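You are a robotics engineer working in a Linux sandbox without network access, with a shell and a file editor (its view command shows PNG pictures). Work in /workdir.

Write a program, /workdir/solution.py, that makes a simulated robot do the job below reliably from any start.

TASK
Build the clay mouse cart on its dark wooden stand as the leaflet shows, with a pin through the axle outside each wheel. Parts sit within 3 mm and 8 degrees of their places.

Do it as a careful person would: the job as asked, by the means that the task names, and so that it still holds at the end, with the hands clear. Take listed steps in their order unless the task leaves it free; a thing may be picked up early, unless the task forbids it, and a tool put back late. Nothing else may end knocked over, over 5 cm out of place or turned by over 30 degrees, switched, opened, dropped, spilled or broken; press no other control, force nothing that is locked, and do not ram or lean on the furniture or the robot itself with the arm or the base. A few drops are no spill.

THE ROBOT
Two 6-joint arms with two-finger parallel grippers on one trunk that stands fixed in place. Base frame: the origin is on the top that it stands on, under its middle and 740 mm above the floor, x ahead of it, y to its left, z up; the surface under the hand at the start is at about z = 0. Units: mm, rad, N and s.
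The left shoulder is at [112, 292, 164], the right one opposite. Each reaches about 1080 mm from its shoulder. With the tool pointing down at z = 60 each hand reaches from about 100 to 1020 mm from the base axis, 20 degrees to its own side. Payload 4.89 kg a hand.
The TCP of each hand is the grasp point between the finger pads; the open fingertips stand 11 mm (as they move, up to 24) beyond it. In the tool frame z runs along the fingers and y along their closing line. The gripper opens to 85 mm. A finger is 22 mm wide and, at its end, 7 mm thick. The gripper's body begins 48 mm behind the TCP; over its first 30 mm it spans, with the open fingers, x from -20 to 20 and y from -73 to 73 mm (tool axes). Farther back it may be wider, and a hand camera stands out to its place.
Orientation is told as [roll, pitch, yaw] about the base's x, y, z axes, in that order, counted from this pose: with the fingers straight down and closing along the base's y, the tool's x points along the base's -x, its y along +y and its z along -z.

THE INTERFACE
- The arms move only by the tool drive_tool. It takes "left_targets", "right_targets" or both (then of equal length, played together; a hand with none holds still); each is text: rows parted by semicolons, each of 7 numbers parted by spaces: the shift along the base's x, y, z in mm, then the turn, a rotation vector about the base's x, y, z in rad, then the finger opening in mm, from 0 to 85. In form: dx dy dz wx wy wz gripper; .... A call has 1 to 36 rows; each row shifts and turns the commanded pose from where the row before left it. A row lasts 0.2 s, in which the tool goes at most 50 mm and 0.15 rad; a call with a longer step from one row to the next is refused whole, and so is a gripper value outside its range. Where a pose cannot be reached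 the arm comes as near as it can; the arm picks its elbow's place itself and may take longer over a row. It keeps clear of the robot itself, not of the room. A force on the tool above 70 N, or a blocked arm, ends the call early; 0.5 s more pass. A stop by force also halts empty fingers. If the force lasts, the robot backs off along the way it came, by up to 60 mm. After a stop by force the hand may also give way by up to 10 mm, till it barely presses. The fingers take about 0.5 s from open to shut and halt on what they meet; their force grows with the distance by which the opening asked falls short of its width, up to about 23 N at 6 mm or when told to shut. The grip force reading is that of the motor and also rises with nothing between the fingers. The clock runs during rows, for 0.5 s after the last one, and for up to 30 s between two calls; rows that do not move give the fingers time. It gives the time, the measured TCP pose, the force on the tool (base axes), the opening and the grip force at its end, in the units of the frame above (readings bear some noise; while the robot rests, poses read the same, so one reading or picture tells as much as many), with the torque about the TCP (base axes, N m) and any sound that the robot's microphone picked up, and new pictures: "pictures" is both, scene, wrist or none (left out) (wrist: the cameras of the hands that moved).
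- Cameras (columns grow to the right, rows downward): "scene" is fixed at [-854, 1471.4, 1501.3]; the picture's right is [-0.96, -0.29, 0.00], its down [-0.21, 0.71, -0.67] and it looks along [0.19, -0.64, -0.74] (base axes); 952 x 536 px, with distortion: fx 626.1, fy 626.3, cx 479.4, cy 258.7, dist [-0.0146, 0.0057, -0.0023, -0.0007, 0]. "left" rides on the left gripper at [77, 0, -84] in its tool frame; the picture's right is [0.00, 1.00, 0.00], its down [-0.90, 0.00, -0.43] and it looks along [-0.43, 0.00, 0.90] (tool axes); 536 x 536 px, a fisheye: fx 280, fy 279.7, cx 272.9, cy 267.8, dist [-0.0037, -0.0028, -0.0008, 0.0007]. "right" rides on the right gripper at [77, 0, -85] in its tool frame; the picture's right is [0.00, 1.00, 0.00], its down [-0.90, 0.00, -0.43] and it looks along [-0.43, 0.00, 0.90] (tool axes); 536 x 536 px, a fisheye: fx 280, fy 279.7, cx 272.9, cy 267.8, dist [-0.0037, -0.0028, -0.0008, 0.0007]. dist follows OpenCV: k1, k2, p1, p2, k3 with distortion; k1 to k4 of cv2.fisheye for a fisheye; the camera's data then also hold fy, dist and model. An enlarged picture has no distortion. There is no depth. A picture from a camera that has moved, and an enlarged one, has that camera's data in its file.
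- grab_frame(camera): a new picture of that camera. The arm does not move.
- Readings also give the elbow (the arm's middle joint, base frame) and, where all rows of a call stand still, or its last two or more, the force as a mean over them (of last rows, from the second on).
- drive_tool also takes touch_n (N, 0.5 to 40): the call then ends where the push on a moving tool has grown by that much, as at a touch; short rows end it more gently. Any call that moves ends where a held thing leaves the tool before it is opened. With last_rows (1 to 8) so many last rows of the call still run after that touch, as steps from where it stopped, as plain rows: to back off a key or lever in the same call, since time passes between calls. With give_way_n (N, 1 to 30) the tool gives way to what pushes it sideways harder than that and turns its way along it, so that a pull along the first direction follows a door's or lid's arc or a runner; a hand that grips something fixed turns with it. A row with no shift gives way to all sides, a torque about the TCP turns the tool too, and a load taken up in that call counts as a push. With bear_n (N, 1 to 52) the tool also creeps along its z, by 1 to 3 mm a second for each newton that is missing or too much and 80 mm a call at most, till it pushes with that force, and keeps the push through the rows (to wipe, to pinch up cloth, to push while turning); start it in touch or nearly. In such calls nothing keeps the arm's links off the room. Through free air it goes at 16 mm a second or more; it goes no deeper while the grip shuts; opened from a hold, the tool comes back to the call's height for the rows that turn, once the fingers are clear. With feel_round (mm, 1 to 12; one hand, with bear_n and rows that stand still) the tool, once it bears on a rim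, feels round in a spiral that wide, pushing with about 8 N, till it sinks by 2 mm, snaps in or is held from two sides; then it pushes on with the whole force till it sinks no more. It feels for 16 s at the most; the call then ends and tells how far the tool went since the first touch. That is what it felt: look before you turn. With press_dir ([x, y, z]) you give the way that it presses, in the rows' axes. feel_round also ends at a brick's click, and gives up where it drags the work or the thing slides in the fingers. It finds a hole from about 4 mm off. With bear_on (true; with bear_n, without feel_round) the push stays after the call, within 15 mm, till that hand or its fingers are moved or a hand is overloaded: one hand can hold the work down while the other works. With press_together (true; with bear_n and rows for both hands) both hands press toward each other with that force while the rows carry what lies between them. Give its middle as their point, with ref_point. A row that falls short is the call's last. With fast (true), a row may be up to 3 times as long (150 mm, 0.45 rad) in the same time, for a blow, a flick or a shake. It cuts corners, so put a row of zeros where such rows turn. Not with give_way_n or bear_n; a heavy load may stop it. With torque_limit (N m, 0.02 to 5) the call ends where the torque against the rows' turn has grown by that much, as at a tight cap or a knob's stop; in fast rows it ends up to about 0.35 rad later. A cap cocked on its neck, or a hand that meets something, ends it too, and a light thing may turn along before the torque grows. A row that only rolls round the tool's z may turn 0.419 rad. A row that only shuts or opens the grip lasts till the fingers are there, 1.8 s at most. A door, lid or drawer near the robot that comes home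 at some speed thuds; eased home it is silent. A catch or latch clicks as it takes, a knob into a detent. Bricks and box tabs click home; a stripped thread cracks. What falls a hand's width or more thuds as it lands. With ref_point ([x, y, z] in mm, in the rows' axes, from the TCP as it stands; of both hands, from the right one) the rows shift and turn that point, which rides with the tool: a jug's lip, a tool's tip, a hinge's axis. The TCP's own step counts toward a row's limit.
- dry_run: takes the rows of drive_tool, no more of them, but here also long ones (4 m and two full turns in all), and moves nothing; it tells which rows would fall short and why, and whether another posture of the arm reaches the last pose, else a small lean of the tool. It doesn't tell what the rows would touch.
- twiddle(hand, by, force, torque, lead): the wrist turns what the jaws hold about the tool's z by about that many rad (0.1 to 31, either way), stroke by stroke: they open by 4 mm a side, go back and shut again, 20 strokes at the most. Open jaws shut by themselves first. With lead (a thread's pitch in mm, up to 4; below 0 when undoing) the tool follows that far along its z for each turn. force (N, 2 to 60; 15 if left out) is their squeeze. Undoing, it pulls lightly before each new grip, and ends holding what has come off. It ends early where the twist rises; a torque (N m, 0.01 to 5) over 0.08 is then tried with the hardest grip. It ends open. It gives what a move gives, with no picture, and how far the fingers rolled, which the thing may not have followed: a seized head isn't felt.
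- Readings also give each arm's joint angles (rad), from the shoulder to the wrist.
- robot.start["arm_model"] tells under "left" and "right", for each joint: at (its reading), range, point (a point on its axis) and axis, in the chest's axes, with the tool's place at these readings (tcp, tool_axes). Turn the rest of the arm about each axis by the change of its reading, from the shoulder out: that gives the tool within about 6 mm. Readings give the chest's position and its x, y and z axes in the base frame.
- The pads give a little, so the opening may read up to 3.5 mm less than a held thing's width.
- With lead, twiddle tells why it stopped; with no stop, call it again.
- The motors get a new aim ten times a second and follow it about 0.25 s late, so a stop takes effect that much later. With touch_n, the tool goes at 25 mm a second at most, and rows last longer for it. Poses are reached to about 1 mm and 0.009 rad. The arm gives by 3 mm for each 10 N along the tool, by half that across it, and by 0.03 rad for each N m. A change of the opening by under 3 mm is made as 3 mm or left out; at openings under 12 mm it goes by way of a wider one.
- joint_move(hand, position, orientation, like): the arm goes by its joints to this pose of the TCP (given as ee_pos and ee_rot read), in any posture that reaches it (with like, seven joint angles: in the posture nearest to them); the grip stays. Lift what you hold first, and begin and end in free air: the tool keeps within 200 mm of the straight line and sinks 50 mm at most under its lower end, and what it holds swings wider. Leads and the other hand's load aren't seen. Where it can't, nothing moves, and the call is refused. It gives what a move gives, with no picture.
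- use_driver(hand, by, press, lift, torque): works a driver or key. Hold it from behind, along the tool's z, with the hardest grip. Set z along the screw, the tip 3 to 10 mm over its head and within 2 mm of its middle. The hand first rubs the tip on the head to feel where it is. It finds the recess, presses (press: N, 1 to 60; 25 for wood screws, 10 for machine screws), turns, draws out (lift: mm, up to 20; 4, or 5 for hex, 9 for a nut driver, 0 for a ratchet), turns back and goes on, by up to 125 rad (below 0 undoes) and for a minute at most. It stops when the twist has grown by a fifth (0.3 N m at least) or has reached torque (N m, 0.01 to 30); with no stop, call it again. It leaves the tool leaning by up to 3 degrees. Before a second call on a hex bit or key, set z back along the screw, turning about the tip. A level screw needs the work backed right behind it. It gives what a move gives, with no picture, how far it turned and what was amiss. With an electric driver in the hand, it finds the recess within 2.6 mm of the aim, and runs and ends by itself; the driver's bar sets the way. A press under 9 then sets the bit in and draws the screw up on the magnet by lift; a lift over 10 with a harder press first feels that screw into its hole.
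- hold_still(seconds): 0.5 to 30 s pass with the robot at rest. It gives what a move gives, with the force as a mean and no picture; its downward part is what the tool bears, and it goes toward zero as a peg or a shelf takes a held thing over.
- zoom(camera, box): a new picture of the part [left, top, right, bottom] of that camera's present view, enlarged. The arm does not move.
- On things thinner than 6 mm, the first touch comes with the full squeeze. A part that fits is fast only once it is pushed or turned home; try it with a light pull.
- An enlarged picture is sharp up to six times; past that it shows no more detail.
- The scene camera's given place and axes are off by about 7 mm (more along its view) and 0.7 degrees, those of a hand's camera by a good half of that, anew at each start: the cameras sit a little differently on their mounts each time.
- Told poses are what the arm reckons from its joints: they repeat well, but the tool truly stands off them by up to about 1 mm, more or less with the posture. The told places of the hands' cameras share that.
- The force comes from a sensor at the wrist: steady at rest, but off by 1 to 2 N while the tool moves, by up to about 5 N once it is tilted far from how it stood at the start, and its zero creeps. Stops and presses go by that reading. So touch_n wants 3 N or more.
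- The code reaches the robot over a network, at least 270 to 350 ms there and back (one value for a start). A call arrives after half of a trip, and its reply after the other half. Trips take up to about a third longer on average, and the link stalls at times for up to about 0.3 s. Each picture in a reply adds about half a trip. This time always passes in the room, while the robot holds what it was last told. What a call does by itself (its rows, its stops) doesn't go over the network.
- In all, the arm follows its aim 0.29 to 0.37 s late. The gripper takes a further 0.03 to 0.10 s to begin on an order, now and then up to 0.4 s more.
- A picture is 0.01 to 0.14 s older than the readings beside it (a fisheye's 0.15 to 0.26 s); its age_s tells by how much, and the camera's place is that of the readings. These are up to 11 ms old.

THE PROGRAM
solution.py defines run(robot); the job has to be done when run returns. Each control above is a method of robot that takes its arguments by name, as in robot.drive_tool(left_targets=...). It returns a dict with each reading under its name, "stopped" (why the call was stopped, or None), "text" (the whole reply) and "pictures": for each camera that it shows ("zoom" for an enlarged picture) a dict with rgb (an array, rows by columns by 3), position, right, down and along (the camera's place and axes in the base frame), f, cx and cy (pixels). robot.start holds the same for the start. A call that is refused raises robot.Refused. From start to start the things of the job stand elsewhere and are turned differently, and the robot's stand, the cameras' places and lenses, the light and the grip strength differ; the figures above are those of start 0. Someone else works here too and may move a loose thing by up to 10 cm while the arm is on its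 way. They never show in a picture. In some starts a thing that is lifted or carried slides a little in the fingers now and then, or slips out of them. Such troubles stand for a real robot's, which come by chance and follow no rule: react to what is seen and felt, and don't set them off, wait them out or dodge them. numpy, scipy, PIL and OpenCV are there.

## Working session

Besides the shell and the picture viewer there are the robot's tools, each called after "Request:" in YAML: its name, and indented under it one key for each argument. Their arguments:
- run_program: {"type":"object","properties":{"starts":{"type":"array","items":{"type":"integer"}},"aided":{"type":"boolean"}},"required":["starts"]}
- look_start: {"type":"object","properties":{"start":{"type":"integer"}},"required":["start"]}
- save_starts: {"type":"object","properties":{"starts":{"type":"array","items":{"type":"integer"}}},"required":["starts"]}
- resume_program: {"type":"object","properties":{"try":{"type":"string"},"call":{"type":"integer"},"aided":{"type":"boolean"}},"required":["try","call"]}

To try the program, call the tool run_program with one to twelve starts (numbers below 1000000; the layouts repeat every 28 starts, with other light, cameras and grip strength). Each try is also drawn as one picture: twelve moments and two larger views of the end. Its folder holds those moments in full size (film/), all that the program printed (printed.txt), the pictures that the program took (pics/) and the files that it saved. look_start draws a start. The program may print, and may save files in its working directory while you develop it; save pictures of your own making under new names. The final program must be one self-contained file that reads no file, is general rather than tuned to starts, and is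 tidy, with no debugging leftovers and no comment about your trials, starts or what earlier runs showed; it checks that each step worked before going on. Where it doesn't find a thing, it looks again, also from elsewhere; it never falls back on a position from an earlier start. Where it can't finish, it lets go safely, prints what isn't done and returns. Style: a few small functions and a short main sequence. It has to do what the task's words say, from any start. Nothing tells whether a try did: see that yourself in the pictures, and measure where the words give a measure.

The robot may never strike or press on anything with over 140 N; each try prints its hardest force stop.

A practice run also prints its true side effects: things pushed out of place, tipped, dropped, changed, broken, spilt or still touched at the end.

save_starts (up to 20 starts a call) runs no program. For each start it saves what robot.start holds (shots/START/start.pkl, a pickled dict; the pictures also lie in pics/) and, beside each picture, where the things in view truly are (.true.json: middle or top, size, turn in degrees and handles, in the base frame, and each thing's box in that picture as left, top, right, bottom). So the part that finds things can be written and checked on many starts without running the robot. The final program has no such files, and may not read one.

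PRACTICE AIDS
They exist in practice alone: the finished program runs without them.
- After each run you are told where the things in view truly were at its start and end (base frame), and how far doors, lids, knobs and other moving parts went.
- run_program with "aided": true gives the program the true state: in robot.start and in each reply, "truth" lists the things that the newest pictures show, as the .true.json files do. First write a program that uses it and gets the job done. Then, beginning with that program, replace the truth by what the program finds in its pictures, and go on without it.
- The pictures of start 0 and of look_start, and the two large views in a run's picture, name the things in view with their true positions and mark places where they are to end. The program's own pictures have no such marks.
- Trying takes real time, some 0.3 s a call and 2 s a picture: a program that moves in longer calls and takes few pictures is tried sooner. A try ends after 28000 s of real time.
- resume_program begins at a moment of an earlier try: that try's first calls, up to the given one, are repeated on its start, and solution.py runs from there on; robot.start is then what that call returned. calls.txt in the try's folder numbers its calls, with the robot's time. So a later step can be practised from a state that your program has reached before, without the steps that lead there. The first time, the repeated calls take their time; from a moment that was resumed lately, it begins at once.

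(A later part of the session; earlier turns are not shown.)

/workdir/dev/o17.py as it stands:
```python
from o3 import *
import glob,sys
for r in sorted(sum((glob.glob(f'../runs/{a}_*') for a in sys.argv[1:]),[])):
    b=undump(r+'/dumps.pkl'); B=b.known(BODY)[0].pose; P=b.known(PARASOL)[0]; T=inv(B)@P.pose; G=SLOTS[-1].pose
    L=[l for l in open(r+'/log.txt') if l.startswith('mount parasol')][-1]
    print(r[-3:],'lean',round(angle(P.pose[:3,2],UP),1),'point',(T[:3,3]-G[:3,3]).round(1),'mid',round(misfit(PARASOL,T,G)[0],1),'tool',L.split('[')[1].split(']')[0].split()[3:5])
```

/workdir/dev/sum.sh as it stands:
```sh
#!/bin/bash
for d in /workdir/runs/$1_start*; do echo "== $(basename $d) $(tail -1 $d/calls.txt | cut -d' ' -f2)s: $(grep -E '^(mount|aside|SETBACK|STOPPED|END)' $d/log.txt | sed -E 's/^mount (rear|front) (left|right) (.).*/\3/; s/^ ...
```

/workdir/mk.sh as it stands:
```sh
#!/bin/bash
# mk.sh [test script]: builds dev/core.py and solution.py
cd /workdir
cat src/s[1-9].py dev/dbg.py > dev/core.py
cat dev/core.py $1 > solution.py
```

Request:
resume_program:
  try: "019_start144"
  call: 448

```text
start 144: the program ran to its end; ended at 1004 s after 45 calls; force stops 0; side effects: none; picture: runs/023_start144/film.png
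truly, at the start (base frame, mm): wooden cart stand middle [295.0, 160.0, 35.0], turned -90.0 degrees; cart body middle [441.0, 500.0, 48.0], turned -108.0 degrees; green wheel middle [349.0, 311.0, 41.0], turned 176.0 degrees; yellow pin middle [441.0, 354.0, 42.0], turned -94.0 degrees; green wheel middle [359.0, 5.0, 41.0], turned -180.0 degrees; yellow pin middle [448.0, 10.0, 42.0], turned -90.0 degrees; green wheel middle [244.0, 318.0, 41.0], turned 176.0 degrees; yellow pin middle [437.0, 300.0, 42.0], turned -94.0 degrees; green wheel middle [254.0, 5.0, 41.0], turned -180.0 degrees; yellow pin middle [448.0, -45.0, 42.0], turned -90.0 degrees; red throne middle [217.0, -93.0, 38.0], turned 32.0 degrees; orange parasol middle [516.0, -98.0, 46.0], turned -26.0 degrees; leaflet middle [621.0, 150.0, 133.0], turned -94.0 degrees; parasol board middle [338.0, -65.0, 17.0], turned -90.0 degrees; cloth middle [326.0, 752.0, 26.0], its own corners [[323.0, 753.0, 1.0], [283.0, 845.0, 10.0], [275.0, 702.0, 16.0], [271.0, 649.0, 1.0]], 20% lying open; cart body board middle [336.0, 422.0, 16.0], turned -94.0 degrees
truly, at the end (base frame, mm): wooden cart stand middle [295.0, 160.0, 35.0], turned -90.0 degrees; cart body middle [283.0, 160.0, 80.0], turned -91.0 degrees; green wheel middle [343.0, 209.0, 52.0], turned -1.0 degrees; yellow pin middle [250.0, 226.0, 69.0], turned -163.0 degrees; green wheel middle [341.0, 110.0, 52.0], turned -1.0 degrees; yellow pin middle [339.0, 93.0, 69.0], turned -30.0 degrees; green wheel middle [251.0, 210.0, 52.0], turned -1.0 degrees; yellow pin middle [344.0, 224.0, 69.0], turned 113.0 degrees; green wheel middle [249.0, 111.0, 52.0], turned 179.0 degrees; yellow pin middle [247.0, 95.0, 69.0], turned 74.0 degrees; red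 throne middle [304.0, 159.0, 100.0], turned -91.0 degrees; orange parasol middle [357.0, 158.0, 137.0], turned 47.0 degrees; cloth middle [326.0, 752.0, 26.0], its own corners [[323.0, 753.0, 1.0], [283.0, 845.0, 10.0], [275.0, 702.0, 16.0], [271.0, 649.0, 1.0]], 20% lying open; leaflet middle [515.0, -594.0, 513.0], turned -180.0 degrees; parasol board middle [338.0, -65.0, 17.0], turned -90.0 degrees; cart body board middle [336.0, 422.0, 16.0], turned -94.0 degrees
```

```bash
cd /workdir && grep -E 'STRA|knob|SETBACK|STOP|parasol|END' runs/023_start144/log.txt; ./mk.sh
```

```text
mount STRA left -6.34238666851104 -1.1072986795777808 [355.5 158.6 210.3   0.   -0.   99.9] 0
  knob [ 0.04  0.71 -0.  ] 0.97 14.0 [0.6 0.2 1.2]
  knob [-0.04  0.88 -0.  ] 0.97 14.0 [1.  0.2 1.1]
  knob [-0.36 -0.06 -0.  ] 0.97 14.0 [0.8 0.8 0.9]
  track parasol [355.2 157.2  73.8  -1.2   3.7  77.8] by [-0.27 -1.1   0.17] 0.89
mount STRA left -1.5090951377686679 6.929417076849575 [355.4 158.2 210.    0.    0.   12.3] 1
  knob [ 0.19  0.32 -0.  ] 0.98 13.5 [0.1 0.4 0.7]
  track parasol [354.8 158.1  73.6   1.5  -0.1  75.1] by [-0.4   0.86 -0.2 ] 0.92
END []
```

Request:
run_program:
  starts: [179,182,184,187,188,171,175,168,189,192,193,180]

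```text
start 179: the program ran to its end; ended at 1104 s after 508 calls; force stops 0; side effects: none; picture: runs/024_start179/film.png
truly, at the start (base frame, mm): wooden cart stand middle [345.0, 113.0, 35.0], turned 82.0 degrees; cart body middle [401.0, 444.0, 48.0], turned 76.0 degrees; green wheel middle [409.0, 265.0, 41.0], turned -180.0 degrees; yellow pin middle [498.0, 315.0, 42.0], turned -90.0 degrees; green wheel middle [409.0, -45.0, 41.0], turned -180.0 degrees; yellow pin middle [498.0, -40.0, 42.0], turned -90.0 degrees; green wheel middle [304.0, 265.0, 41.0], turned -180.0 degrees; yellow pin middle [498.0, 260.0, 42.0], turned -90.0 degrees; green wheel middle [304.0, -45.0, 41.0], turned -180.0 degrees; yellow pin middle [498.0, -95.0, 42.0], turned -90.0 degrees; red throne middle [351.0, -103.0, 38.0], turned 125.0 degrees; orange parasol middle [631.0, -336.0, 46.0], turned -37.0 degrees; leaflet middle [662.0, 118.0, 133.0], turned -94.0 degrees; parasol board middle [388.0, -115.0, 17.0], turned -90.0 degrees; cart body board middle [388.0, 375.0, 16.0], turned -90.0 degrees; cloth middle [376.0, 702.0, 26.0], its own corners [[373.0, 703.0, 1.0], [333.0, 795.0, 10.0], [325.0, 652.0, 16.0], [321.0, 599.0, 1.0]], 20% lying open
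truly, at the end (base frame, mm): wooden cart stand middle [345.0, 113.0, 35.0], turned 82.0 degrees; cart body middle [331.0, 115.0, 80.0], turned -98.0 degrees; green wheel middle [397.0, 156.0, 52.0], turned 171.0 degrees; yellow pin middle [307.0, 185.0, 69.0], turned -74.0 degrees; green wheel middle [382.0, 57.0, 52.0], turned -8.0 degrees; yellow pin middle [381.0, 42.0, 69.0], turned -72.0 degrees; green wheel middle [306.0, 170.0, 52.0], turned -8.0 degrees; yellow pin middle [398.0, 172.0, 69.0], turned -124.0 degrees; green wheel middle [292.0, 71.0, 52.0], turned -8.0 degrees; yellow pin middle [290.0, 55.0, 69.0], turned -44.0 degrees; red throne middle [352.0, 112.0, 100.0], turned -98.0 degrees; orange parasol middle [403.0, 105.0, 137.0], turned 54.0 degrees; cloth middle [376.0, 702.0, 26.0], its own corners [[373.0, 703.0, 1.0], [333.0, 795.0, 10.0], [325.0, 652.0, 16.0], [321.0, 599.0, 1.0]], 20% lying open; parasol board middle [388.0, -115.0, 17.0], turned -90.0 degrees; cart body board middle [388.0, 375.0, 16.0], turned -90.0 degrees; leaflet middle [565.0, -644.0, 513.0], turned -180.0 degrees

start 182: the program ran to its end; ended at 1231 s after 565 calls; force stops 0; side effects: none; picture: runs/024_start182/film.png
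truly, at the start (base frame, mm): wooden cart stand middle [360.0, 152.0, 35.0], turned -84.0 degrees; cart body middle [297.0, 464.0, 48.0], turned -53.0 degrees; green wheel middle [365.0, 306.0, 41.0], turned -178.0 degrees; yellow pin middle [452.0, 360.0, 42.0], turned -88.0 degrees; green wheel middle [359.0, 5.0, 41.0], turned -180.0 degrees; yellow pin middle [448.0, 10.0, 42.0], turned -90.0 degrees; green wheel middle [260.0, 301.0, 41.0], turned -178.0 degrees; yellow pin middle [454.0, 305.0, 42.0], turned -88.0 degrees; green wheel middle [254.0, 5.0, 41.0], turned -180.0 degrees; yellow pin middle [448.0, -45.0, 42.0], turned -90.0 degrees; red throne middle [287.0, -115.0, 38.0], turned -138.0 degrees; orange parasol middle [618.0, -191.0, 46.0], turned -8.0 degrees; leaflet middle [619.0, 152.0, 133.0], turned -88.0 degrees; parasol board middle [338.0, -65.0, 17.0], turned -90.0 degrees; cart body board middle [339.0, 415.0, 16.0], turned -88.0 degrees; cloth middle [326.0, 752.0, 26.0], its own corners [[323.0, 753.0, 1.0], [283.0, 845.0, 10.0], [275.0, 702.0, 16.0], [271.0, 649.0, 1.0]], 20% lying open
truly, at the end (base frame, mm): wooden cart stand middle [360.0, 152.0, 35.0], turned -84.0 degrees; cart body middle [346.0, 151.0, 80.0], turned -83.0 degrees; green wheel middle [398.0, 208.0, 52.0], turned 7.0 degrees; yellow pin middle [307.0, 212.0, 69.0], turned 115.0 degrees; green wheel middle [411.0, 110.0, 52.0], turned -173.0 degrees; yellow pin middle [414.0, 93.0, 69.0], turned -7.0 degrees; green wheel middle [307.0, 196.0, 52.0], turned 6.0 degrees; yellow pin middle [398.0, 223.0, 69.0], turned 147.0 degrees; green wheel middle [320.0, 97.0, 52.0], turned 7.0 degrees; yellow pin middle [323.0, 82.0, 69.0], turned -46.0 degrees; red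 throne middle [367.0, 153.0, 100.0], turned -83.0 degrees; orange parasol middle [419.0, 160.0, 137.0], turned 100.0 degrees; cloth middle [326.0, 752.0, 26.0], its own corners [[323.0, 753.0, 1.0], [283.0, 845.0, 10.0], [275.0, 702.0, 16.0], [271.0, 649.0, 1.0]], 20% lying open; leaflet middle [515.0, -594.0, 513.0], turned -180.0 degrees; parasol board middle [338.0, -65.0, 17.0], turned -90.0 degrees; cart body board middle [339.0, 415.0, 16.0], turned -88.0 degrees

start 184: the program ran to its end; ended at 1456 s after 676 calls; force stops 0; side effects: none; picture: runs/024_start184/film.png
truly, at the start (base frame, mm): wooden cart stand middle [277.0, 143.0, 35.0], turned 92.0 degrees; cart body middle [296.0, 479.0, 48.0], turned -57.0 degrees; green wheel middle [338.0, 298.0, 41.0], turned 177.0 degrees; yellow pin middle [429.0, 343.0, 42.0], turned -93.0 degrees; green wheel middle [359.0, 5.0, 41.0], turned -180.0 degrees; yellow pin middle [448.0, 10.0, 42.0], turned -90.0 degrees; green wheel middle [233.0, 305.0, 41.0], turned 177.0 degrees; yellow pin middle [426.0, 288.0, 42.0], turned -93.0 degrees; green wheel middle [254.0, 5.0, 41.0], turned -180.0 degrees; yellow pin middle [448.0, -45.0, 42.0], turned -90.0 degrees; red throne middle [187.0, -49.0, 35.0], turned 83.0 degrees; orange parasol middle [273.0, -378.0, 46.0], turned 38.0 degrees; parasol board middle [338.0, -65.0, 17.0], turned -90.0 degrees; leaflet middle [618.0, 141.0, 133.0], turned -86.0 degrees; cloth middle [326.0, 752.0, 26.0], its own corners [[323.0, 753.0, 1.0], [283.0, 845.0, 10.0], [275.0, 702.0, 16.0], [271.0, 649.0, 1.0]], 20% lying open; steel finger bowl middle [638.0, 820.0, 20.0], turned 90.0 degrees
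truly, at the end (base frame, mm): wooden cart stand middle [277.0, 143.0, 35.0], turned 92.0 degrees; cart body middle [264.0, 143.0, 80.0], turned -89.0 degrees; green wheel middle [322.0, 193.0, 52.0], turned 1.0 degrees; yellow pin middle [231.0, 208.0, 69.0], turned 76.0 degrees; green wheel middle [324.0, 96.0, 52.0], turned 1.0 degrees; yellow pin middle [323.0, 79.0, 69.0], turned 53.0 degrees; green wheel middle [230.0, 191.0, 52.0], turned -178.0 degrees; yellow pin middle [323.0, 210.0, 69.0], turned -43.0 degrees; green wheel middle [232.0, 93.0, 52.0], turned -179.0 degrees; yellow pin middle [231.0, 77.0, 69.0], turned -61.0 degrees; red throne middle [285.0, 143.0, 100.0], turned -89.0 degrees; orange parasol middle [337.0, 145.0, 137.0], turned 31.0 degrees; cloth middle [326.0, 752.0, 26.0], its own corners [[323.0, 753.0, 1.0], [283.0, 845.0, 10.0], [275.0, 702.0, 16.0], [271.0, 649.0, 1.0]], 20% lying open; leaflet middle [515.0, -594.0, 513.0], turned -180.0 degrees; parasol board middle [338.0, -65.0, 17.0], turned -90.0 degrees; cart body board middle [323.0, 409.0, 16.0], turned -93.0 degrees

start 187: the program ran to its end; ended at 1124 s after 494 calls; force stops 0; side effects: none; picture: runs/024_start187/film.png
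truly, at the start (base frame, mm): wooden cart stand middle [283.0, 152.0, 35.0], turned -92.0 degrees; cart body middle [403.0, 505.0, 48.0], turned -3.0 degrees; green wheel middle [357.0, 308.0, 41.0], turned -178.0 degrees; yellow pin middle [443.0, 362.0, 42.0], turned -88.0 degrees; green wheel middle [359.0, 5.0, 41.0], turned -180.0 degrees; yellow pin middle [448.0, 10.0, 42.0], turned -90.0 degrees; green wheel middle [252.0, 304.0, 41.0], turned -178.0 degrees; yellow pin middle [445.0, 307.0, 42.0], turned -88.0 degrees; green wheel middle [254.0, 5.0, 41.0], turned -180.0 degrees; yellow pin middle [448.0, -45.0, 42.0], turned -90.0 degrees; red throne middle [239.0, -78.0, 38.0], turned 61.0 degrees; orange parasol middle [400.0, -349.0, 46.0], turned 162.0 degrees; cart body board middle [331.0, 417.0, 16.0], turned -88.0 degrees; cloth middle [326.0, 752.0, 26.0], its own corners [[323.0, 753.0, 1.0], [283.0, 845.0, 10.0], [275.0, 702.0, 16.0], [271.0, 649.0, 1.0]], 20% lying open; parasol board middle [338.0, -65.0, 17.0], turned -90.0 degrees; leaflet middle [631.0, 181.0, 133.0], turned -89.0 degrees
truly, at the end (base frame, mm): wooden cart stand middle [283.0, 153.0, 35.0], turned -92.0 degrees; cart body middle [270.0, 153.0, 80.0], turned -91.0 degrees; green wheel middle [330.0, 201.0, 52.0], turned -1.0 degrees; yellow pin middle [237.0, 220.0, 69.0], turned 134.0 degrees; green wheel middle [328.0, 104.0, 52.0], turned 179.0 degrees; yellow pin middle [329.0, 86.0, 69.0], turned 150.0 degrees; green wheel middle [238.0, 204.0, 52.0], turned -1.0 degrees; yellow pin middle [329.0, 217.0, 69.0], turned -46.0 degrees; green wheel middle [236.0, 103.0, 52.0], turned 179.0 degrees; yellow pin middle [235.0, 89.0, 69.0], turned -60.0 degrees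; red throne middle [291.0, 153.0, 100.0], turned -91.0 degrees; orange parasol middle [343.0, 152.0, 137.0], turned 147.0 degrees; cloth middle [326.0, 752.0, 26.0], its own corners [[323.0, 753.0, 1.0], [283.0, 845.0, 10.0], [275.0, 702.0, 16.0], [271.0, 649.0, 1.0]], 20% lying open; leaflet middle [515.0, -594.0, 513.0], turned -180.0 degrees; parasol board middle [338.0, -65.0, 17.0], turned -90.0 degrees; cart body board middle [331.0, 417.0, 16.0], turned -88.0 degrees

start 188: the program ran to its end; ended at 1324 s after 580 calls; force stops 0; side effects: none; picture: runs/024_start188/film.png
truly, at the start (base frame, mm): wooden cart stand middle [415.0, 115.0, 35.0], turned -97.0 degrees; cart body middle [284.0, 386.0, 48.0], turned 8.0 degrees; green wheel middle [409.0, 265.0, 41.0], turned 180.0 degrees; yellow pin middle [498.0, 315.0, 42.0], turned -90.0 degrees; green wheel middle [409.0, -45.0, 41.0], turned -180.0 degrees; yellow pin middle [498.0, -40.0, 42.0], turned -90.0 degrees; green wheel middle [304.0, 265.0, 41.0], turned 180.0 degrees; yellow pin middle [498.0, 260.0, 42.0], turned -90.0 degrees; green wheel middle [304.0, -45.0, 41.0], turned -180.0 degrees; yellow pin middle [498.0, -95.0, 42.0], turned -90.0 degrees; red throne middle [278.0, -115.0, 38.0], turned -12.0 degrees; orange parasol middle [601.0, -177.0, 46.0], turned -75.0 degrees; cart body board middle [388.0, 375.0, 16.0], turned -90.0 degrees; leaflet middle [654.0, 183.0, 133.0], turned -93.0 degrees; parasol board middle [388.0, -115.0, 17.0], turned -90.0 degrees; cloth middle [376.0, 702.0, 26.0], its own corners [[373.0, 703.0, 1.0], [333.0, 795.0, 10.0], [325.0, 652.0, 16.0], [321.0, 599.0, 1.0]], 20% lying open
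truly, at the end (base frame, mm): wooden cart stand middle [415.0, 115.0, 35.0], turned -97.0 degrees; cart body middle [401.0, 116.0, 80.0], turned -96.0 degrees; green wheel middle [465.0, 160.0, 52.0], turned 174.0 degrees; yellow pin middle [377.0, 185.0, 69.0], turned 160.0 degrees; green wheel middle [455.0, 61.0, 52.0], turned -6.0 degrees; yellow pin middle [453.0, 45.0, 69.0], turned 78.0 degrees; green wheel middle [374.0, 170.0, 52.0], turned -6.0 degrees; yellow pin middle [466.0, 176.0, 69.0], turned 113.0 degrees; green wheel middle [364.0, 70.0, 52.0], turned 174.0 degrees; yellow pin middle [361.0, 55.0, 69.0], turned -66.0 degrees; red throne middle [422.0, 114.0, 100.0], turned -96.0 degrees; orange parasol middle [475.0, 109.0, 137.0], turned -87.0 degrees; cloth middle [376.0, 702.0, 26.0], its own corners [[373.0, 703.0, 1.0], [333.0, 795.0, 10.0], [325.0, 652.0, 16.0], [321.0, 599.0, 1.0]], 20% lying open; parasol board middle [388.0, -115.0, 17.0], turned -90.0 degrees; cart body board middle [388.0, 375.0, 16.0], turned -90.0 degrees; leaflet middle [565.0, -644.0, 513.0], turned -180.0 degrees

start 171: the program ran to its end; ended at 1016 s after 474 calls; force stops 0; side effects: none; picture: runs/024_start171/film.png
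truly, at the start (base frame, mm): wooden cart stand middle [368.0, 108.0, 35.0], turned -84.0 degrees; cart body middle [355.0, 442.0, 48.0], turned -172.0 degrees; green wheel middle [396.0, 258.0, 41.0], turned -180.0 degrees; yellow pin middle [485.0, 308.0, 42.0], turned -90.0 degrees; green wheel middle [412.0, -49.0, 41.0], turned 176.0 degrees; yellow pin middle [500.0, -49.0, 42.0], turned -94.0 degrees; green wheel middle [291.0, 258.0, 41.0], turned -180.0 degrees; yellow pin middle [485.0, 253.0, 42.0], turned -90.0 degrees; green wheel middle [307.0, -42.0, 41.0], turned 176.0 degrees; yellow pin middle [497.0, -104.0, 42.0], turned -94.0 degrees; red throne middle [515.0, -182.0, 38.0], turned -37.0 degrees; orange parasol middle [305.0, -301.0, 46.0], turned 179.0 degrees; leaflet middle [662.0, 150.0, 133.0], turned -87.0 degrees; cart body board middle [375.0, 368.0, 16.0], turned -90.0 degrees; parasol board middle [386.0, -117.0, 17.0], turned -94.0 degrees; cloth middle [376.0, 702.0, 26.0], its own corners [[373.0, 703.0, 1.0], [333.0, 795.0, 10.0], [325.0, 652.0, 16.0], [321.0, 599.0, 1.0]], 20% lying open
truly, at the end (base frame, mm): wooden cart stand middle [368.0, 108.0, 35.0], turned -84.0 degrees; cart body middle [355.0, 107.0, 80.0], turned -85.0 degrees; green wheel middle [409.0, 162.0, 52.0], turned 5.0 degrees; yellow pin middle [315.0, 169.0, 69.0], turned -89.0 degrees; green wheel middle [418.0, 63.0, 52.0], turned -175.0 degrees; yellow pin middle [326.0, 39.0, 69.0], turned 136.0 degrees; green wheel middle [318.0, 154.0, 52.0], turned -175.0 degrees; yellow pin middle [407.0, 177.0, 69.0], turned -37.0 degrees; green wheel middle [326.0, 56.0, 52.0], turned -175.0 degrees; yellow pin middle [421.0, 47.0, 69.0], turned 109.0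 degrees; red throne middle [376.0, 109.0, 100.0], turned -85.0 degrees; orange parasol middle [428.0, 113.0, 137.0], turned 162.0 degrees; cloth middle [376.0, 702.0, 26.0], its own corners [[373.0, 703.0, 1.0], [333.0, 795.0, 10.0], [325.0, 652.0, 16.0], [321.0, 599.0, 1.0]], 20% lying open; parasol board middle [386.0, -117.0, 17.0], turned -94.0 degrees; cart body board middle [375.0, 368.0, 16.0], turned -90.0 degrees; leaflet middle [565.0, -644.0, 513.0], turned -180.0 degrees

start 175: the program ran to its end; ended at 1018 s after 483 calls; force stops 0; side effects: none; picture: runs/024_start175/film.png
truly, at the start (base frame, mm): wooden cart stand middle [321.0, 155.0, 35.0], turned -91.0 degrees; cart body middle [280.0, 526.0, 48.0], turned -89.0 degrees; green wheel middle [359.0, 315.0, 41.0], turned -180.0 degrees; yellow pin middle [448.0, 365.0, 42.0], turned -90.0 degrees; green wheel middle [359.0, 5.0, 41.0], turned -180.0 degrees; yellow pin middle [448.0, 10.0, 42.0], turned -90.0 degrees; green wheel middle [254.0, 315.0, 41.0], turned -180.0 degrees; yellow pin middle [448.0, 310.0, 42.0], turned -90.0 degrees; green wheel middle [254.0, 5.0, 41.0], turned -180.0 degrees; yellow pin middle [448.0, -45.0, 42.0], turned -90.0 degrees; red throne middle [189.0, -105.0, 37.0], turned 125.0 degrees; orange parasol middle [338.0, -250.0, 46.0], turned -8.0 degrees; cart body board middle [338.0, 425.0, 16.0], turned -90.0 degrees; cloth middle [326.0, 752.0, 26.0], its own corners [[323.0, 753.0, 1.0], [283.0, 845.0, 10.0], [275.0, 702.0, 16.0], [271.0, 649.0, 1.0]], 20% lying open; leaflet middle [615.0, 148.0, 133.0], turned -86.0 degrees; parasol board middle [338.0, -65.0, 17.0], turned -90.0 degrees
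truly, at the end (base frame, mm): wooden cart stand middle [322.0, 155.0, 35.0], turned -91.0 degrees; cart body middle [308.0, 156.0, 80.0], turned -91.0 degrees; green wheel middle [368.0, 203.0, 52.0], turned -1.0 degrees; yellow pin middle [278.0, 222.0, 69.0], turned -58.0 degrees; green wheel middle [366.0, 106.0, 52.0], turned 179.0 degrees; yellow pin middle [365.0, 89.0, 69.0], turned 120.0 degrees; green wheel middle [276.0, 206.0, 52.0], turned -2.0 degrees; yellow pin middle [370.0, 220.0, 69.0], turned -53.0 degrees; green wheel middle [274.0, 107.0, 52.0], turned -1.0 degrees; yellow pin middle [273.0, 92.0, 69.0], turned 101.0 degrees; red throne middle [329.0, 156.0, 100.0], turned -91.0 degrees; orange parasol middle [381.0, 154.0, 137.0], turned -24.0 degrees; cloth middle [326.0, 752.0, 26.0], its own corners [[323.0, 753.0, 1.0], [283.0, 845.0, 10.0], [275.0, 702.0, 16.0], [271.0, 649.0, 1.0]], 20% lying open; leaflet middle [515.0, -594.0, 513.0], turned -180.0 degrees; parasol board middle [338.0, -65.0, 17.0], turned -90.0 degrees; cart body board middle [338.0, 425.0, 16.0], turned -90.0 degrees

start 168: the program ran to its end; ended at 1075 s after 500 calls; force stops 0; side effects: none; picture: runs/024_start168/film.png
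truly, at the start (base frame, mm): wooden cart stand middle [346.0, 103.0, 35.0], turned -85.0 degrees; cart body middle [472.0, 445.0, 45.0], turned -107.0 degrees; green wheel middle [369.0, 259.0, 41.0], turned 175.0 degrees; yellow pin middle [462.0, 300.0, 42.0], turned -95.0 degrees; green wheel middle [409.0, -45.0, 41.0], turned -180.0 degrees; yellow pin middle [498.0, -40.0, 42.0], turned -90.0 degrees; green wheel middle [264.0, 269.0, 41.0], turned 175.0 degrees; yellow pin middle [456.0, 245.0, 42.0], turned -95.0 degrees; green wheel middle [304.0, -45.0, 41.0], turned -180.0 degrees; yellow pin middle [498.0, -95.0, 42.0], turned -90.0 degrees; red throne middle [293.0, -101.0, 38.0], turned 144.0 degrees; orange parasol middle [460.0, -343.0, 46.0], turned -89.0 degrees; leaflet middle [660.0, 117.0, 133.0], turned -92.0 degrees; cart body board middle [358.0, 370.0, 16.0], turned -95.0 degrees; parasol board middle [388.0, -115.0, 17.0], turned -90.0 degrees; cloth middle [376.0, 702.0, 26.0], its own corners [[373.0, 703.0, 1.0], [333.0, 795.0, 10.0], [325.0, 652.0, 16.0], [321.0, 599.0, 1.0]], 20% lying open
truly, at the end (base frame, mm): wooden cart stand middle [346.0, 103.0, 35.0], turned -85.0 degrees; cart body middle [332.0, 102.0, 80.0], turned -84.0 degrees; green wheel middle [386.0, 157.0, 52.0], turned -174.0 degrees; yellow pin middle [292.0, 163.0, 69.0], turned 174.0 degrees; green wheel middle [397.0, 57.0, 52.0], turned -174.0 degrees; yellow pin middle [399.0, 43.0, 69.0], turned 83.0 degrees; green wheel middle [295.0, 149.0, 52.0], turned -174.0 degrees; yellow pin middle [385.0, 173.0, 69.0], turned 102.0 degrees; green wheel middle [305.0, 48.0, 52.0], turned -174.0 degrees; yellow pin middle [308.0, 33.0, 69.0], turned 102.0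 degrees; red throne middle [354.0, 103.0, 100.0], turned -84.0 degrees; orange parasol middle [405.0, 110.0, 137.0], turned 61.0 degrees; cloth middle [376.0, 702.0, 26.0], its own corners [[373.0, 703.0, 1.0], [333.0, 795.0, 10.0], [325.0, 652.0, 16.0], [321.0, 599.0, 1.0]], 20% lying open; parasol board middle [388.0, -115.0, 17.0], turned -90.0 degrees; cart body board middle [358.0, 370.0, 16.0], turned -95.0 degrees; leaflet middle [565.0, -644.0, 513.0], turned -180.0 degrees

start 189: the program ran to its end; ended at 1633 s after 729 calls; force stops 0; side effects: none; picture: runs/024_start189/film.png
truly, at the start (base frame, mm): wooden cart stand middle [386.0, 119.0, 35.0], turned -94.0 degrees; cart body middle [349.0, 449.0, 48.0], turned 175.0 degrees; green wheel middle [409.0, 265.0, 41.0], turned -180.0 degrees; yellow pin middle [498.0, 315.0, 42.0], turned -90.0 degrees; green wheel middle [409.0, -45.0, 41.0], turned -180.0 degrees; yellow pin middle [498.0, -40.0, 42.0], turned -90.0 degrees; green wheel middle [304.0, 265.0, 41.0], turned -180.0 degrees; yellow pin middle [498.0, 260.0, 42.0], turned -90.0 degrees; green wheel middle [304.0, -45.0, 41.0], turned -180.0 degrees; yellow pin middle [498.0, -95.0, 42.0], turned -90.0 degrees; red throne middle [343.0, -115.0, 38.0], turned 77.0 degrees; orange parasol middle [384.0, -318.0, 46.0], turned -110.0 degrees; leaflet middle [668.0, 106.0, 133.0], turned -92.0 degrees; cart body board middle [388.0, 375.0, 16.0], turned -90.0 degrees; parasol board middle [388.0, -115.0, 17.0], turned -90.0 degrees
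truly, at the end (base frame, mm): wooden cart stand middle [387.0, 119.0, 35.0], turned -94.0 degrees; cart body middle [374.0, 120.0, 80.0], turned -95.0 degrees; green wheel middle [437.0, 165.0, 52.0], turned -5.0 degrees; yellow pin middle [348.0, 188.0, 69.0], turned 178.0 degrees; green wheel middle [429.0, 65.0, 52.0], turned 175.0 degrees; yellow pin middle [427.0, 50.0, 69.0], turned -38.0 degrees; green wheel middle [345.0, 172.0, 52.0], turned -5.0 degrees; yellow pin middle [440.0, 181.0, 69.0], turned 160.0 degrees; green wheel middle [337.0, 72.0, 52.0], turned 175.0 degrees; yellow pin middle [334.0, 58.0, 69.0], turned -23.0 degrees; red throne middle [395.0, 118.0, 100.0], turned -95.0 degrees; orange parasol middle [446.0, 114.0, 137.0], turned -24.0 degrees; cloth middle [376.0, 702.0, 26.0], its own corners [[373.0, 703.0, 1.0], [333.0, 795.0, 10.0], [325.0, 652.0, 16.0], [321.0, 599.0, 1.0]], 20% lying open; parasol board middle [389.0, -116.0, 17.0], turned -90.0 degrees; cart body board middle [388.0, 375.0, 16.0], turned -90.0 degrees; leaflet middle [565.0, -644.0, 513.0], turned -180.0 degrees

start 192: the program ran to its end; ended at 941 s after 466 calls; force stops 0; side effects: none; picture: runs/024_start192/film.png
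truly, at the start (base frame, mm): wooden cart stand middle [312.0, 168.0, 35.0], turned -84.0 degrees; cart body middle [303.0, 467.0, 48.0], turned 47.0 degrees; green wheel middle [359.0, 315.0, 41.0], turned -180.0 degrees; yellow pin middle [448.0, 365.0, 42.0], turned -90.0 degrees; green wheel middle [359.0, 5.0, 41.0], turned -180.0 degrees; yellow pin middle [448.0, 10.0, 42.0], turned -90.0 degrees; green wheel middle [254.0, 315.0, 41.0], turned -180.0 degrees; yellow pin middle [448.0, 310.0, 42.0], turned -90.0 degrees; green wheel middle [254.0, 5.0, 41.0], turned -180.0 degrees; yellow pin middle [448.0, -45.0, 42.0], turned -90.0 degrees; red throne middle [198.0, -139.0, 38.0], turned -82.0 degrees; orange parasol middle [288.0, -153.0, 58.0], turned 158.0 degrees; cart body board middle [338.0, 425.0, 16.0], turned -90.0 degrees; leaflet middle [615.0, 137.0, 133.0], turned -92.0 degrees; parasol board middle [338.0, -65.0, 17.0], turned -90.0 degrees; cloth middle [326.0, 752.0, 26.0], its own corners [[323.0, 753.0, 1.0], [283.0, 845.0, 10.0], [275.0, 702.0, 16.0], [271.0, 649.0, 1.0]], 20% lying open
truly, at the end (base frame, mm): wooden cart stand middle [312.0, 168.0, 35.0], turned -84.0 degrees; cart body middle [299.0, 167.0, 80.0], turned -85.0 degrees; green wheel middle [354.0, 221.0, 52.0], turned 5.0 degrees; yellow pin middle [259.0, 229.0, 69.0], turned 144.0 degrees; green wheel middle [362.0, 121.0, 52.0], turned -175.0 degrees; yellow pin middle [362.0, 107.0, 69.0], turned 157.0 degrees; green wheel middle [262.0, 213.0, 52.0], turned -176.0 degrees; yellow pin middle [351.0, 237.0, 69.0], turned 151.0 degrees; green wheel middle [271.0, 113.0, 52.0], turned 5.0 degrees; yellow pin middle [271.0, 99.0, 69.0], turned -57.0 degrees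; red throne middle [320.0, 169.0, 100.0], turned -85.0 degrees; orange parasol middle [373.0, 172.0, 137.0], turned -163.0 degrees; cloth middle [326.0, 752.0, 26.0], its own corners [[323.0, 753.0, 1.0], [283.0, 845.0, 10.0], [275.0, 702.0, 16.0], [271.0, 649.0, 1.0]], 20% lying open; leaflet middle [515.0, -594.0, 513.0], turned -180.0 degrees; parasol board middle [338.0, -65.0, 17.0], turned -90.0 degrees; cart body board middle [338.0, 425.0, 16.0], turned -90.0 degrees

start 193: the program ran to its end; ended at 1141 s after 545 calls; force stops 0; side effects: none; picture: runs/024_start193/film.png
truly, at the start (base frame, mm): wooden cart stand middle [337.0, 153.0, 35.0], turned -89.0 degrees; cart body middle [283.0, 484.0, 48.0], turned -119.0 degrees; green wheel middle [360.0, 299.0, 41.0], turned 179.0 degrees; yellow pin middle [450.0, 347.0, 42.0], turned -91.0 degrees; green wheel middle [353.0, 6.0, 41.0], turned 179.0 degrees; yellow pin middle [441.0, 10.0, 42.0], turned -91.0 degrees; green wheel middle [255.0, 301.0, 41.0], turned 179.0 degrees; yellow pin middle [449.0, 292.0, 42.0], turned -91.0 degrees; green wheel middle [248.0, 7.0, 41.0], turned 179.0 degrees; yellow pin middle [441.0, -45.0, 42.0], turned -91.0 degrees; red throne middle [275.0, -102.0, 38.0], turned -123.0 degrees; orange parasol middle [546.0, -276.0, 46.0], turned -69.0 degrees; leaflet middle [630.0, 183.0, 133.0], turned -90.0 degrees; cart body board middle [342.0, 409.0, 16.0], turned -91.0 degrees; cloth middle [326.0, 752.0, 26.0], its own corners [[322.0, 753.0, 1.0], [282.0, 845.0, 10.0], [275.0, 703.0, 16.0], [270.0, 649.0, 1.0]], 20% lying open; steel finger bowl middle [638.0, 820.0, 20.0], turned 90.0 degrees
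truly, at the end (base frame, mm): wooden cart stand middle [337.0, 153.0, 35.0], turned -89.0 degrees; cart body middle [324.0, 153.0, 80.0], turned -88.0 degrees; green wheel middle [382.0, 203.0, 52.0], turned 2.0 degrees; yellow pin middle [290.0, 217.0, 69.0], turned 124.0 degrees; green wheel middle [385.0, 106.0, 52.0], turned 2.0 degrees; yellow pin middle [384.0, 89.0, 69.0], turned 153.0 degrees; green wheel middle [290.0, 201.0, 52.0], turned 1.0 degrees; yellow pin middle [381.0, 220.0, 69.0], turned -44.0 degrees; green wheel middle [293.0, 102.0, 52.0], turned 2.0 degrees; yellow pin middle [292.0, 87.0, 69.0], turned 101.0 degrees; red throne middle [345.0, 154.0, 100.0], turned -88.0 degrees; orange parasol middle [396.0, 155.0, 137.0], turned 96.0 degrees; cloth middle [326.0, 752.0, 26.0], its own corners [[322.0, 753.0, 1.0], [282.0, 845.0, 10.0], [275.0, 703.0, 16.0], [270.0, 649.0, 1.0]], 20% lying open; leaflet middle [515.0, -594.0, 513.0], turned -180.0 degrees; parasol board middle [330.0, -64.0, 17.0], turned -91.0 degrees; cart body board middle [342.0, 409.0, 16.0], turned -91.0 degrees

start 180: the program ran to its end; ended at 1099 s after 509 calls; force stops 0; side effects: none; picture: runs/024_start180/film.png
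truly, at the start (base frame, mm): wooden cart stand middle [374.0, 103.0, 35.0], turned -92.0 degrees; cart body middle [297.0, 382.0, 48.0], turned -126.0 degrees; green wheel middle [411.0, 248.0, 41.0], turned 179.0 degrees; yellow pin middle [500.0, 296.0, 42.0], turned -91.0 degrees; green wheel middle [409.0, -45.0, 41.0], turned -180.0 degrees; yellow pin middle [498.0, -40.0, 42.0], turned -90.0 degrees; green wheel middle [306.0, 250.0, 41.0], turned 179.0 degrees; yellow pin middle [499.0, 241.0, 42.0], turned -91.0 degrees; green wheel middle [304.0, -45.0, 41.0], turned -180.0 degrees; yellow pin middle [498.0, -95.0, 42.0], turned -90.0 degrees; red throne middle [274.0, -115.0, 38.0], turned 175.0 degrees; orange parasol middle [586.0, -406.0, 46.0], turned -160.0 degrees; leaflet middle [670.0, 72.0, 133.0], turned -92.0 degrees; cart body board middle [391.0, 358.0, 16.0], turned -91.0 degrees; parasol board middle [388.0, -115.0, 17.0], turned -90.0 degrees; cloth middle [376.0, 702.0, 26.0], its own corners [[373.0, 703.0, 1.0], [333.0, 795.0, 10.0], [325.0, 652.0, 16.0], [321.0, 599.0, 1.0]], 20% lying open
truly, at the end (base frame, mm): wooden cart stand middle [374.0, 103.0, 35.0], turned -92.0 degrees; cart body middle [361.0, 104.0, 80.0], turned -91.0 degrees; green wheel middle [421.0, 151.0, 52.0], turned -1.0 degrees; yellow pin middle [328.0, 170.0, 69.0], turned 47.0 degrees; green wheel middle [419.0, 52.0, 52.0], turned 178.0 degrees; yellow pin middle [417.0, 37.0, 69.0], turned -60.0 degrees; green wheel middle [329.0, 155.0, 52.0], turned -1.0 degrees; yellow pin middle [422.0, 168.0, 69.0], turned 133.0 degrees; green wheel middle [327.0, 55.0, 52.0], turned 179.0 degrees; yellow pin middle [328.0, 39.0, 69.0], turned 115.0 degrees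; red throne middle [382.0, 104.0, 100.0], turned -91.0 degrees; orange parasol middle [434.0, 103.0, 137.0], turned 157.0 degrees; cloth middle [376.0, 702.0, 26.0], its own corners [[373.0, 703.0, 1.0], [333.0, 795.0, 10.0], [325.0, 652.0, 16.0], [321.0, 599.0, 1.0]], 20% lying open; parasol board middle [388.0, -115.0, 17.0], turned -90.0 degrees; cart body board middle [391.0, 358.0, 16.0], turned -91.0 degrees; leaflet middle [565.0, -644.0, 513.0], turned -180.0 degrees
```

```bash
cd /workdir && dev/sum.sh 024 600; cd dev; python o17.py 024 | cut -c1-60
```

```text
== 024_start168 1075.2s: body w w w w p p p p thro para STRA STRA END [] 
== 024_start171 1015.3s: body w w w w STOPPED stopped in row 6 (left hand): the held thing left the tool; the commanded pose is now the measured one 494.3 [the pin did not come free] p p p p thro para END [] 
== 024_start175 1018.3s: body w w w w p p p p thro ASIDET para END [] 
== 024_start179 1104.1s: body w w w w p p p p thro ASIDET para STRA END [] 
== 024_start180 1099.3s: body w w w w p p p p thro ASIDET para STRA END [] 
== 024_start182 1230.6s: body w w w w p p p p thro para STRA STRA STRA STRA STRA END [] 
== 024_start184 1455.4s: body w w w w p p p p [there is no way to take the throne] [there is no way to take the throne] STOPPED stopped in row 9 (left hand): the held thing left the tool; the commanded pose is now the measured one 888.1 [the throne did not come free] thro [the throne would not go on] thro para [the body has moved] para STRA STRA END [] 
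== 024_start187 1124.1s: body w w w w p p p p thro para STRA STRA END [] 
== 024_start188 1323.5s: body w w w w p p p p [the throne has moved] thro ASIDET [there is no way for the right hand] ASIDET STOPPED stopped in row 22 (right hand): the held thing left the tool; the commanded pose is now the measured one 993.8 [the right hand did not get through] para STOPPED stopped in row 16 (right hand): the held thing left the tool; the commanded pose is now the measured one 1059.2 [the right hand did not get through] ASIDET para STRA END [] 
== 024_start189 1632.5s: body w w w w p p p p thro STOPPED stopped in row 18 (left hand): the held thing left the tool; the commanded pose is now the measured one 784.9 [the left hand did not get through] [no throne is in sight] [there is no way to take the throne] [the throne had to be pushed clear] [the throne had to be pushed clear] ASIDET thro ASIDET para END [] 
== 024_start192 941.3s: body w w w w p p p p thro para END [] 
== 024_start193 1140.8s: body w w w w p p p p thro para STRA STRA STRA STRA END [] 
168 lean 1.2 point [ 0.4  0.2 -0.1] mid 1.1 tool ['3.3', '89
171 lean 0.4 point [-0.9  0.3  0.1] mid 0.6 tool ['-1.', '-6
175 lean 0.8 point [ 1.5  0.4 -0.1] mid 0.9 tool ['0.1', '-5
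179 lean 0.6 point [ 0.9 -0.6 -0.2] mid 0.5 tool ['0.4', '-4
180 lean 1.1 point [ 0.1 -0.1 -0.5] mid 1.3 tool ['-1.', '-6
182 lean 0.6 point [ 0.5  0.2 -0.1] mid 0.4 tool ['0.4', '78
184 lean 0.2 point [ 0.5 -0.7  0.4] mid 1.1 tool ['0.4', '-7
187 lean 0.3 point [ 0.8 -0.  -0.1] mid 0.6 tool ['-1.5', '-
188 lean 0.4 point [-0.1  0.  -0.2] mid 0.3 tool ['0.7', '-5
189 lean 1.0 point [ 0.8 -0.3  0.1] mid 1.6 tool ['0.6', '69
192 lean 1.5 point [1.  0.3 0.3] mid 1.3 tool ['-0.4', '-70.
193 lean 0.3 point [ 1.2  0.7 -0.5] mid 1.6 tool ['172.8', '
```

```bash
cd /workdir && for s in 182 193 168 187; do echo == $s; awk '/^mount STRA/{f=1} f' runs/024_start$s/log.txt | grep -E 'STRA|knob' | sed -E 's/([0-9]\.[0-9])[0-9]{6,}/\1/g' | cut -c1-110; done; echo; awk '/^plan throne/{f=1} /^plan parasol/{f=0} f' runs/024_start184/log.txt | grep -E 'plan|miss|SETB|mount|STOP|aside|pick|weight|width|load|track throne' | cut -c1-120 | head -70
```

```text
== 182
mount STRA left 1.6 -5.4 [418.1 159.4 209.1   0.   -0.   17.1] 0
  knob [ 0.08  0.09 -0.  ] 0.97 14.0 [0.6 0.5 1.5]
mount STRA left 4.9 -1.4 [ 418.2  159.6  209.5    0.    -0.  -106.7] 1
  knob [-0.29 -0.71 -0.  ] 0.98 14.0 [0.1 0.5 1.2]
  knob [-0.21  0.08 -0.  ] 0.98 14.0 [0.9 0.4 0.8]
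mount STRA left 3.7 3.1 [418.1 159.5 209.3   0.   -0.  -49.5] 2
  knob [-0.45 -1.2  -0.  ] 0.97 14.0 [0.9 0.9 1.6]
  knob [-0.49 -0.32 -0.  ] 0.97 14.0 [ 0.1 -0.2  0.7]
  knob [-0.47 -0.3  -0.  ] 0.98 14.0 [0.7 0.1 0.9]
  knob [ 0.52 -0.3  -0.  ] 0.99 14.0 [0.  0.5 0.8]
mount STRA left -4.3 5.1 [418.2 159.7 209.3   0.   -0.   39.7] 3
  knob [ 0.16 -0.01 -0.  ] 0.97 14.0 [0.7 0.2 1.2]
mount STRA left 1.9 2.3 [418.2 159.5 209.2   0.   -0.  -38.5] 4
  knob [-0.29 -1.02 -0.  ] 0.97 14.0 [0.6 0.5 1.4]
  knob [ 0.47 -0.32 -0.  ] 0.99 14.0 [ 0.4 -0.2  0.2]
  knob [ 0.59 -0.44 -0.  ] 0.99 14.0 [0.4 0.2 0.9]
  knob [-0.17  0.09 -0.  ] 0.96 14.0 [0.6 0.2 1.1]
== 193
mount STRA left 4.3 -5.8 [ 396.5  155.8  210.7    0.    -0.  -143.6] 0
  knob [-1.25  0.39 -0.  ] 0.94 14.0 [-0.2  0.5  0.6]
  knob [-0.57  0.36 -0.  ] 0.96 14.0 [-1.1  0.4  0.6]
  knob [ 0.25  0.47 -0.  ] 0.96 14.0 [-1.1  0.3  0.6]
  knob [ 0.27 -0.33 -0.  ] 0.96 14.0 [-1.3  1.1  0.3]
mount STRA left 5.1 4.3 [396.5 155.7 210.4   0.   -0.  -50.1] 1
  knob [ 0.23 -0.44 -0.  ] 0.95 13.7 [-0.7  0.1  0.2]
  knob [ 0.17 -0.61 -0.  ] 0.97 13.7 [-0.5  0.   0.2]
  knob [ 0.04  0.25 -0.  ] 0.97 13.7 [-1.  -0.7  0.1]
mount STRA left 2.9 -5.8 [396.7 155.8 210.3   0.   -0.   26.8] 2
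  knob [-0.18  0.41 -0.  ] 0.96 14.0 [-0.7 -0.1  0.9]
  knob [-0.22  0.58 -0.  ] 0.97 14.0 [-0.7 -0.5  0.9]
  knob [-0.26  0.71 -0.  ] 0.95 14.0 [-0.4 -0.3  0.7]
  knob [-0.04  0.01 -0.  ] 0.95 14.0 [-1.   0.5  2.7]
mount STRA left 3.1 -5.7 [396.6 155.7 210.4   0.    0.   29.1] 3
  knob [-0.59  1.47 -0.  ] 0.93 14.0 [-0.5 -0.3  0.4]
  knob [-0.47  0.36 -0.  ] 0.93 14.0 [-0.9 -0.2  0.1]
  knob [ 0.62 -0.25 -0.  ] 0.96 14.0 [-1.3  1.1  0.5]
  knob [-0.17 -0.26 -0.  ] 0.95 14.0 [-0.9  0.4  0.3]
== 168
mount STRA left 6.4 -1.5 [404.7 109.1 210.9   0.   -0.   76.3] 0
  knob [-0.41  1.13 -0.  ] 0.93 14.0 [ 0.2 -0.6  1.1]
  knob [-0.47  0.48 -0.  ] 0.93 14.0 [0.5 0.4 0.9]
  knob [-0.59  0.54 -0.  ] 0.94 14.0 [0.5 0.2 0.6]
  knob [ 0.27 -0.13 -0.  ] 0.96 14.0 [-0.2  0.6  0.5]
mount STRA left 6.4 -2.5 [404.6 108.9 210.9   0.   -0.   68. ] 1
  knob [ 0.39 -1.79 -0.  ] 0.92 14.0 [ 0.3 -0.5  0.7]
  knob [ 0.34 -1.03 -0.  ] 0.93 14.0 [ 0.5 -1.7  0.3]
  knob [-0.15 -0.81 -0.  ] 0.92 14.0 [ 2.2 -1.6  0.6]
  knob [-0.05 -0.51 -0.  ] 0.88 14.0 [ 1.1 -1.5  0.6]
== 187
mount STRA left -5.3 -0.3 [344.2 151.9 210.9   0.   -0.   93.9] 0
  knob [ 1.18  0.63 -0.  ] 0.89 14.0 [0.4 0.2 1.1]
  knob [ 1.26  0.74 -0.  ] 0.88 14.0 [0.1 0.4 1.2]
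  knob [ 0.67 -0.1  -0.  ] 0.8 14.0 [0.8 0.7 3.3]
  knob [-0.1  -0.03 -0.  ] 0.81 14.0 [1.4 0.4 0.5]
mount STRA left 0.1 5.5 [343.2 151.5 209.8   0.   -0.   -1.1] 1
  knob [-0.21  0.29 -0.  ] 0.94 13.5 [0.5 0.2 1.1]

plan throne [197.6 -49.3   9.5   3.5 -24.7  -8.2] 0 30 inf
  aside throne 0 False
SETBACK there is no way to take the throne [0, ('None', 28.0), ('None', 836.0)]
  track throne [197.6 -49.    9.3   3.5 -23.3  -8.7] by [-0.04  0.27 -0.13] 0.85
plan throne [197.6 -49.    9.3   3.5 -23.3  -8.7] 0 36 inf
  aside throne 0 False
SETBACK there is no way to take the throne [1, ('None', 28.0), ('None', 847.1)]
  track throne [197.7 -49.2   9.3   3.7 -23.4  -8.6] by [ 0.13 -0.12  0.01] 0.88
plan throne [197.7 -49.2   9.3   3.7 -23.4  -8.6] 4 37 11.6
pick throne left [195.3 -50.2  32.4   3.7  21.5  -5.8] 50 56 865.8
  track throne [197.8 -48.6   8.7   3.3 -23.9  -8.3] by [ 0.08  0.53 -0.65] 1.0
  track throne [198.  -48.3   8.7   3.4 -24.3  -8.2] by [ 0.22  0.36 -0.01] 0.98
  width 50.0 [-1.3 -0.1  1.8]
  weight [0.1 0.4 0.6]
STOPPED stopped in row 9 (left hand): the held thing left the tool; the commanded pose is now the measured one 888.1
  weight [0.4 0.6 1.5]
SETBACK the throne did not come free [2, ('None', 28.0), ('stopped in row 9 (left hand): the held thing left the tool; '
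  track throne [192.7 -45.7   7.2  -0.1 -21.9  -0.8] by [ 0.24 -0.   -0.24] 0.79
plan throne [192.7 -45.7   7.2  -0.1 -21.9  -0.8] 4 37 14.1
  aside throne 4 True
pick throne left [191.  -45.7  30.3  -0.1  23.1  -0.8] 50 56 917.5
  track throne [192.8 -45.2   6.6  -0.3 -22.4  -0.6] by [ 0.06  0.54 -0.61] 1.0
  track throne [193.  -45.3   6.7  -0.3 -22.9  -0.5] by [ 0.24 -0.11  0.05] 0.98
  width 50.0 [-1.   0.1 -0.6]
  weight [ 0.6 -0.5  0.3]
  weight [ 0.3 -0.7 -0.2]
  load [ 0.1  0.2  0.  -0.   0.1  0.1] 1.0 50.0
  load [-0.   0.2  0.2  0.1 -0.1  0.2] 1.0 50.0
mount throne [ 277.8  143.8   93.2    0.2   45.2 -178.3] 70 8.0 940.7
  load [-0.   0.2 -0.1  0.2 -0.   0.1] 0.97 50.0
  load [ 0.   0.2 -0.5 -0.2  0.5  0. ] 0.97 50.0
  miss [65.22  1.41] [-0.6 -1.1 -1.8] None
  load [-0.   0.1 -0.1 -0.2 -0.   0.2] 0.98 50.0
  load [ 0.   0.1 -0.5 -0.3  0.4  0.2] 0.99 50.0
  miss [16.03  0.6 ] [-0.7 -0.9 -1.9] None
  load [ 0.   0.1 -0.2 -0.3  0.   0.1] 0.96 50.0
  load [ 0.1  0.2 -0.7 -0.2  0.6  0.1] 1.0 50.0
  miss [17.06  0.43] [-0.7 -0.6 -1.7] None
  load [-0.   0.1 -0.2 -0.1 -0.1 -0. ] 1.0 50.0
  load [ 0.   0.1 -0.4 -0.3  0.2 -0.1] 1.0 50.0
  miss [7.57 0.45] [-0.3 -0.6 -1.5] None
  load [-0.   0.1 -0.1  0.1 -0.1  0.2] 0.97 50.0
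  load [ 0.1  0.2 -0.7 -0.4  0.5  0.1] 0.98 50.0
  miss [2.72 0.33] [-0.3 -0.5  0.7] STOP
  load [ 0.   0.  -0.2 -0.2  0.   0. ] 0.95 50.0
  load [ 0.1  0.2 -0.7 -0.2  0.6  0.1] 0.99 50.0
  miss [16.93  0.41] [-0.3 -0.8 -1.8] None
  load [-0.   0.1 -0.2 -0.1 -0.  -0. ] 0.99 50.0
  load [ 0.   0.2 -0.6 -0.3  0.4 -0. ] 0.99 50.0
  miss [8.32 0.55] [-0.4 -0.4 -1.6] None
  load [-0.   0.1 -0.1  0.1 -0.1  0.2] 0.95 50.0
  load [ 0.1  0.2 -0.7 -0.4  0.5  0.1] 0.98 50.0
  miss [2.72 0.34] [-0.5 -0.7  0.2] STOP
  load [-0.   0.  -0.1 -0.3 -0.1 -0. ] 0.97 50.0
  load [ 0.   0.2 -0.7 -0.1  0.6  0.1] 1.0 50.0
  miss [17.66  1.22] [-0.6 -1.  -1.3] None
  load [-0.   0.1 -0.2 -0.1 -0.  -0. ] 1.0 50.0
  load [ 0.   0.2 -0.6 -0.4  0.4 -0.1] 1.0 50.0
  miss [7.87 0.6 ] [ 0.7 -0.3  0.3] STOP
  load [-0.   0.1 -0.1 -0.1 -0.  -0.1] 0.95 50.0
  load [-0.   0.1 -0.3 -0.2  0.1 -0.1] 0.97 50.0
  miss [16.75  0.84] [-0.2 -0.8 -0.9] None
  load [-0.   0.1 -0.1 -0.1 -0.1 -0.1] 0.97 50.0
  load [-0.   0.1 -0.3 -0.2  0.1 -0.1] 0.96 50.0
  miss [17.33  0.94] [-0.3 -0.6 -1.8] None
  load [-0.   0.1 -0.1 -0.1 -0.1  0. ] 0.99 50.0
  load [ 0.   0.2 -0.7 -0.2  0.5  0. ] 0.98 50.0
  miss [8.69 0.75] [-1.5 -1.  -1.3] STOP
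  load [-0.   0.1 -0.2  0.1 -0.   0.1] 0.99 50.0
  load [ 0.   0.3 -0.8  0.1  0.6  0.2] 0.99 50.0
```

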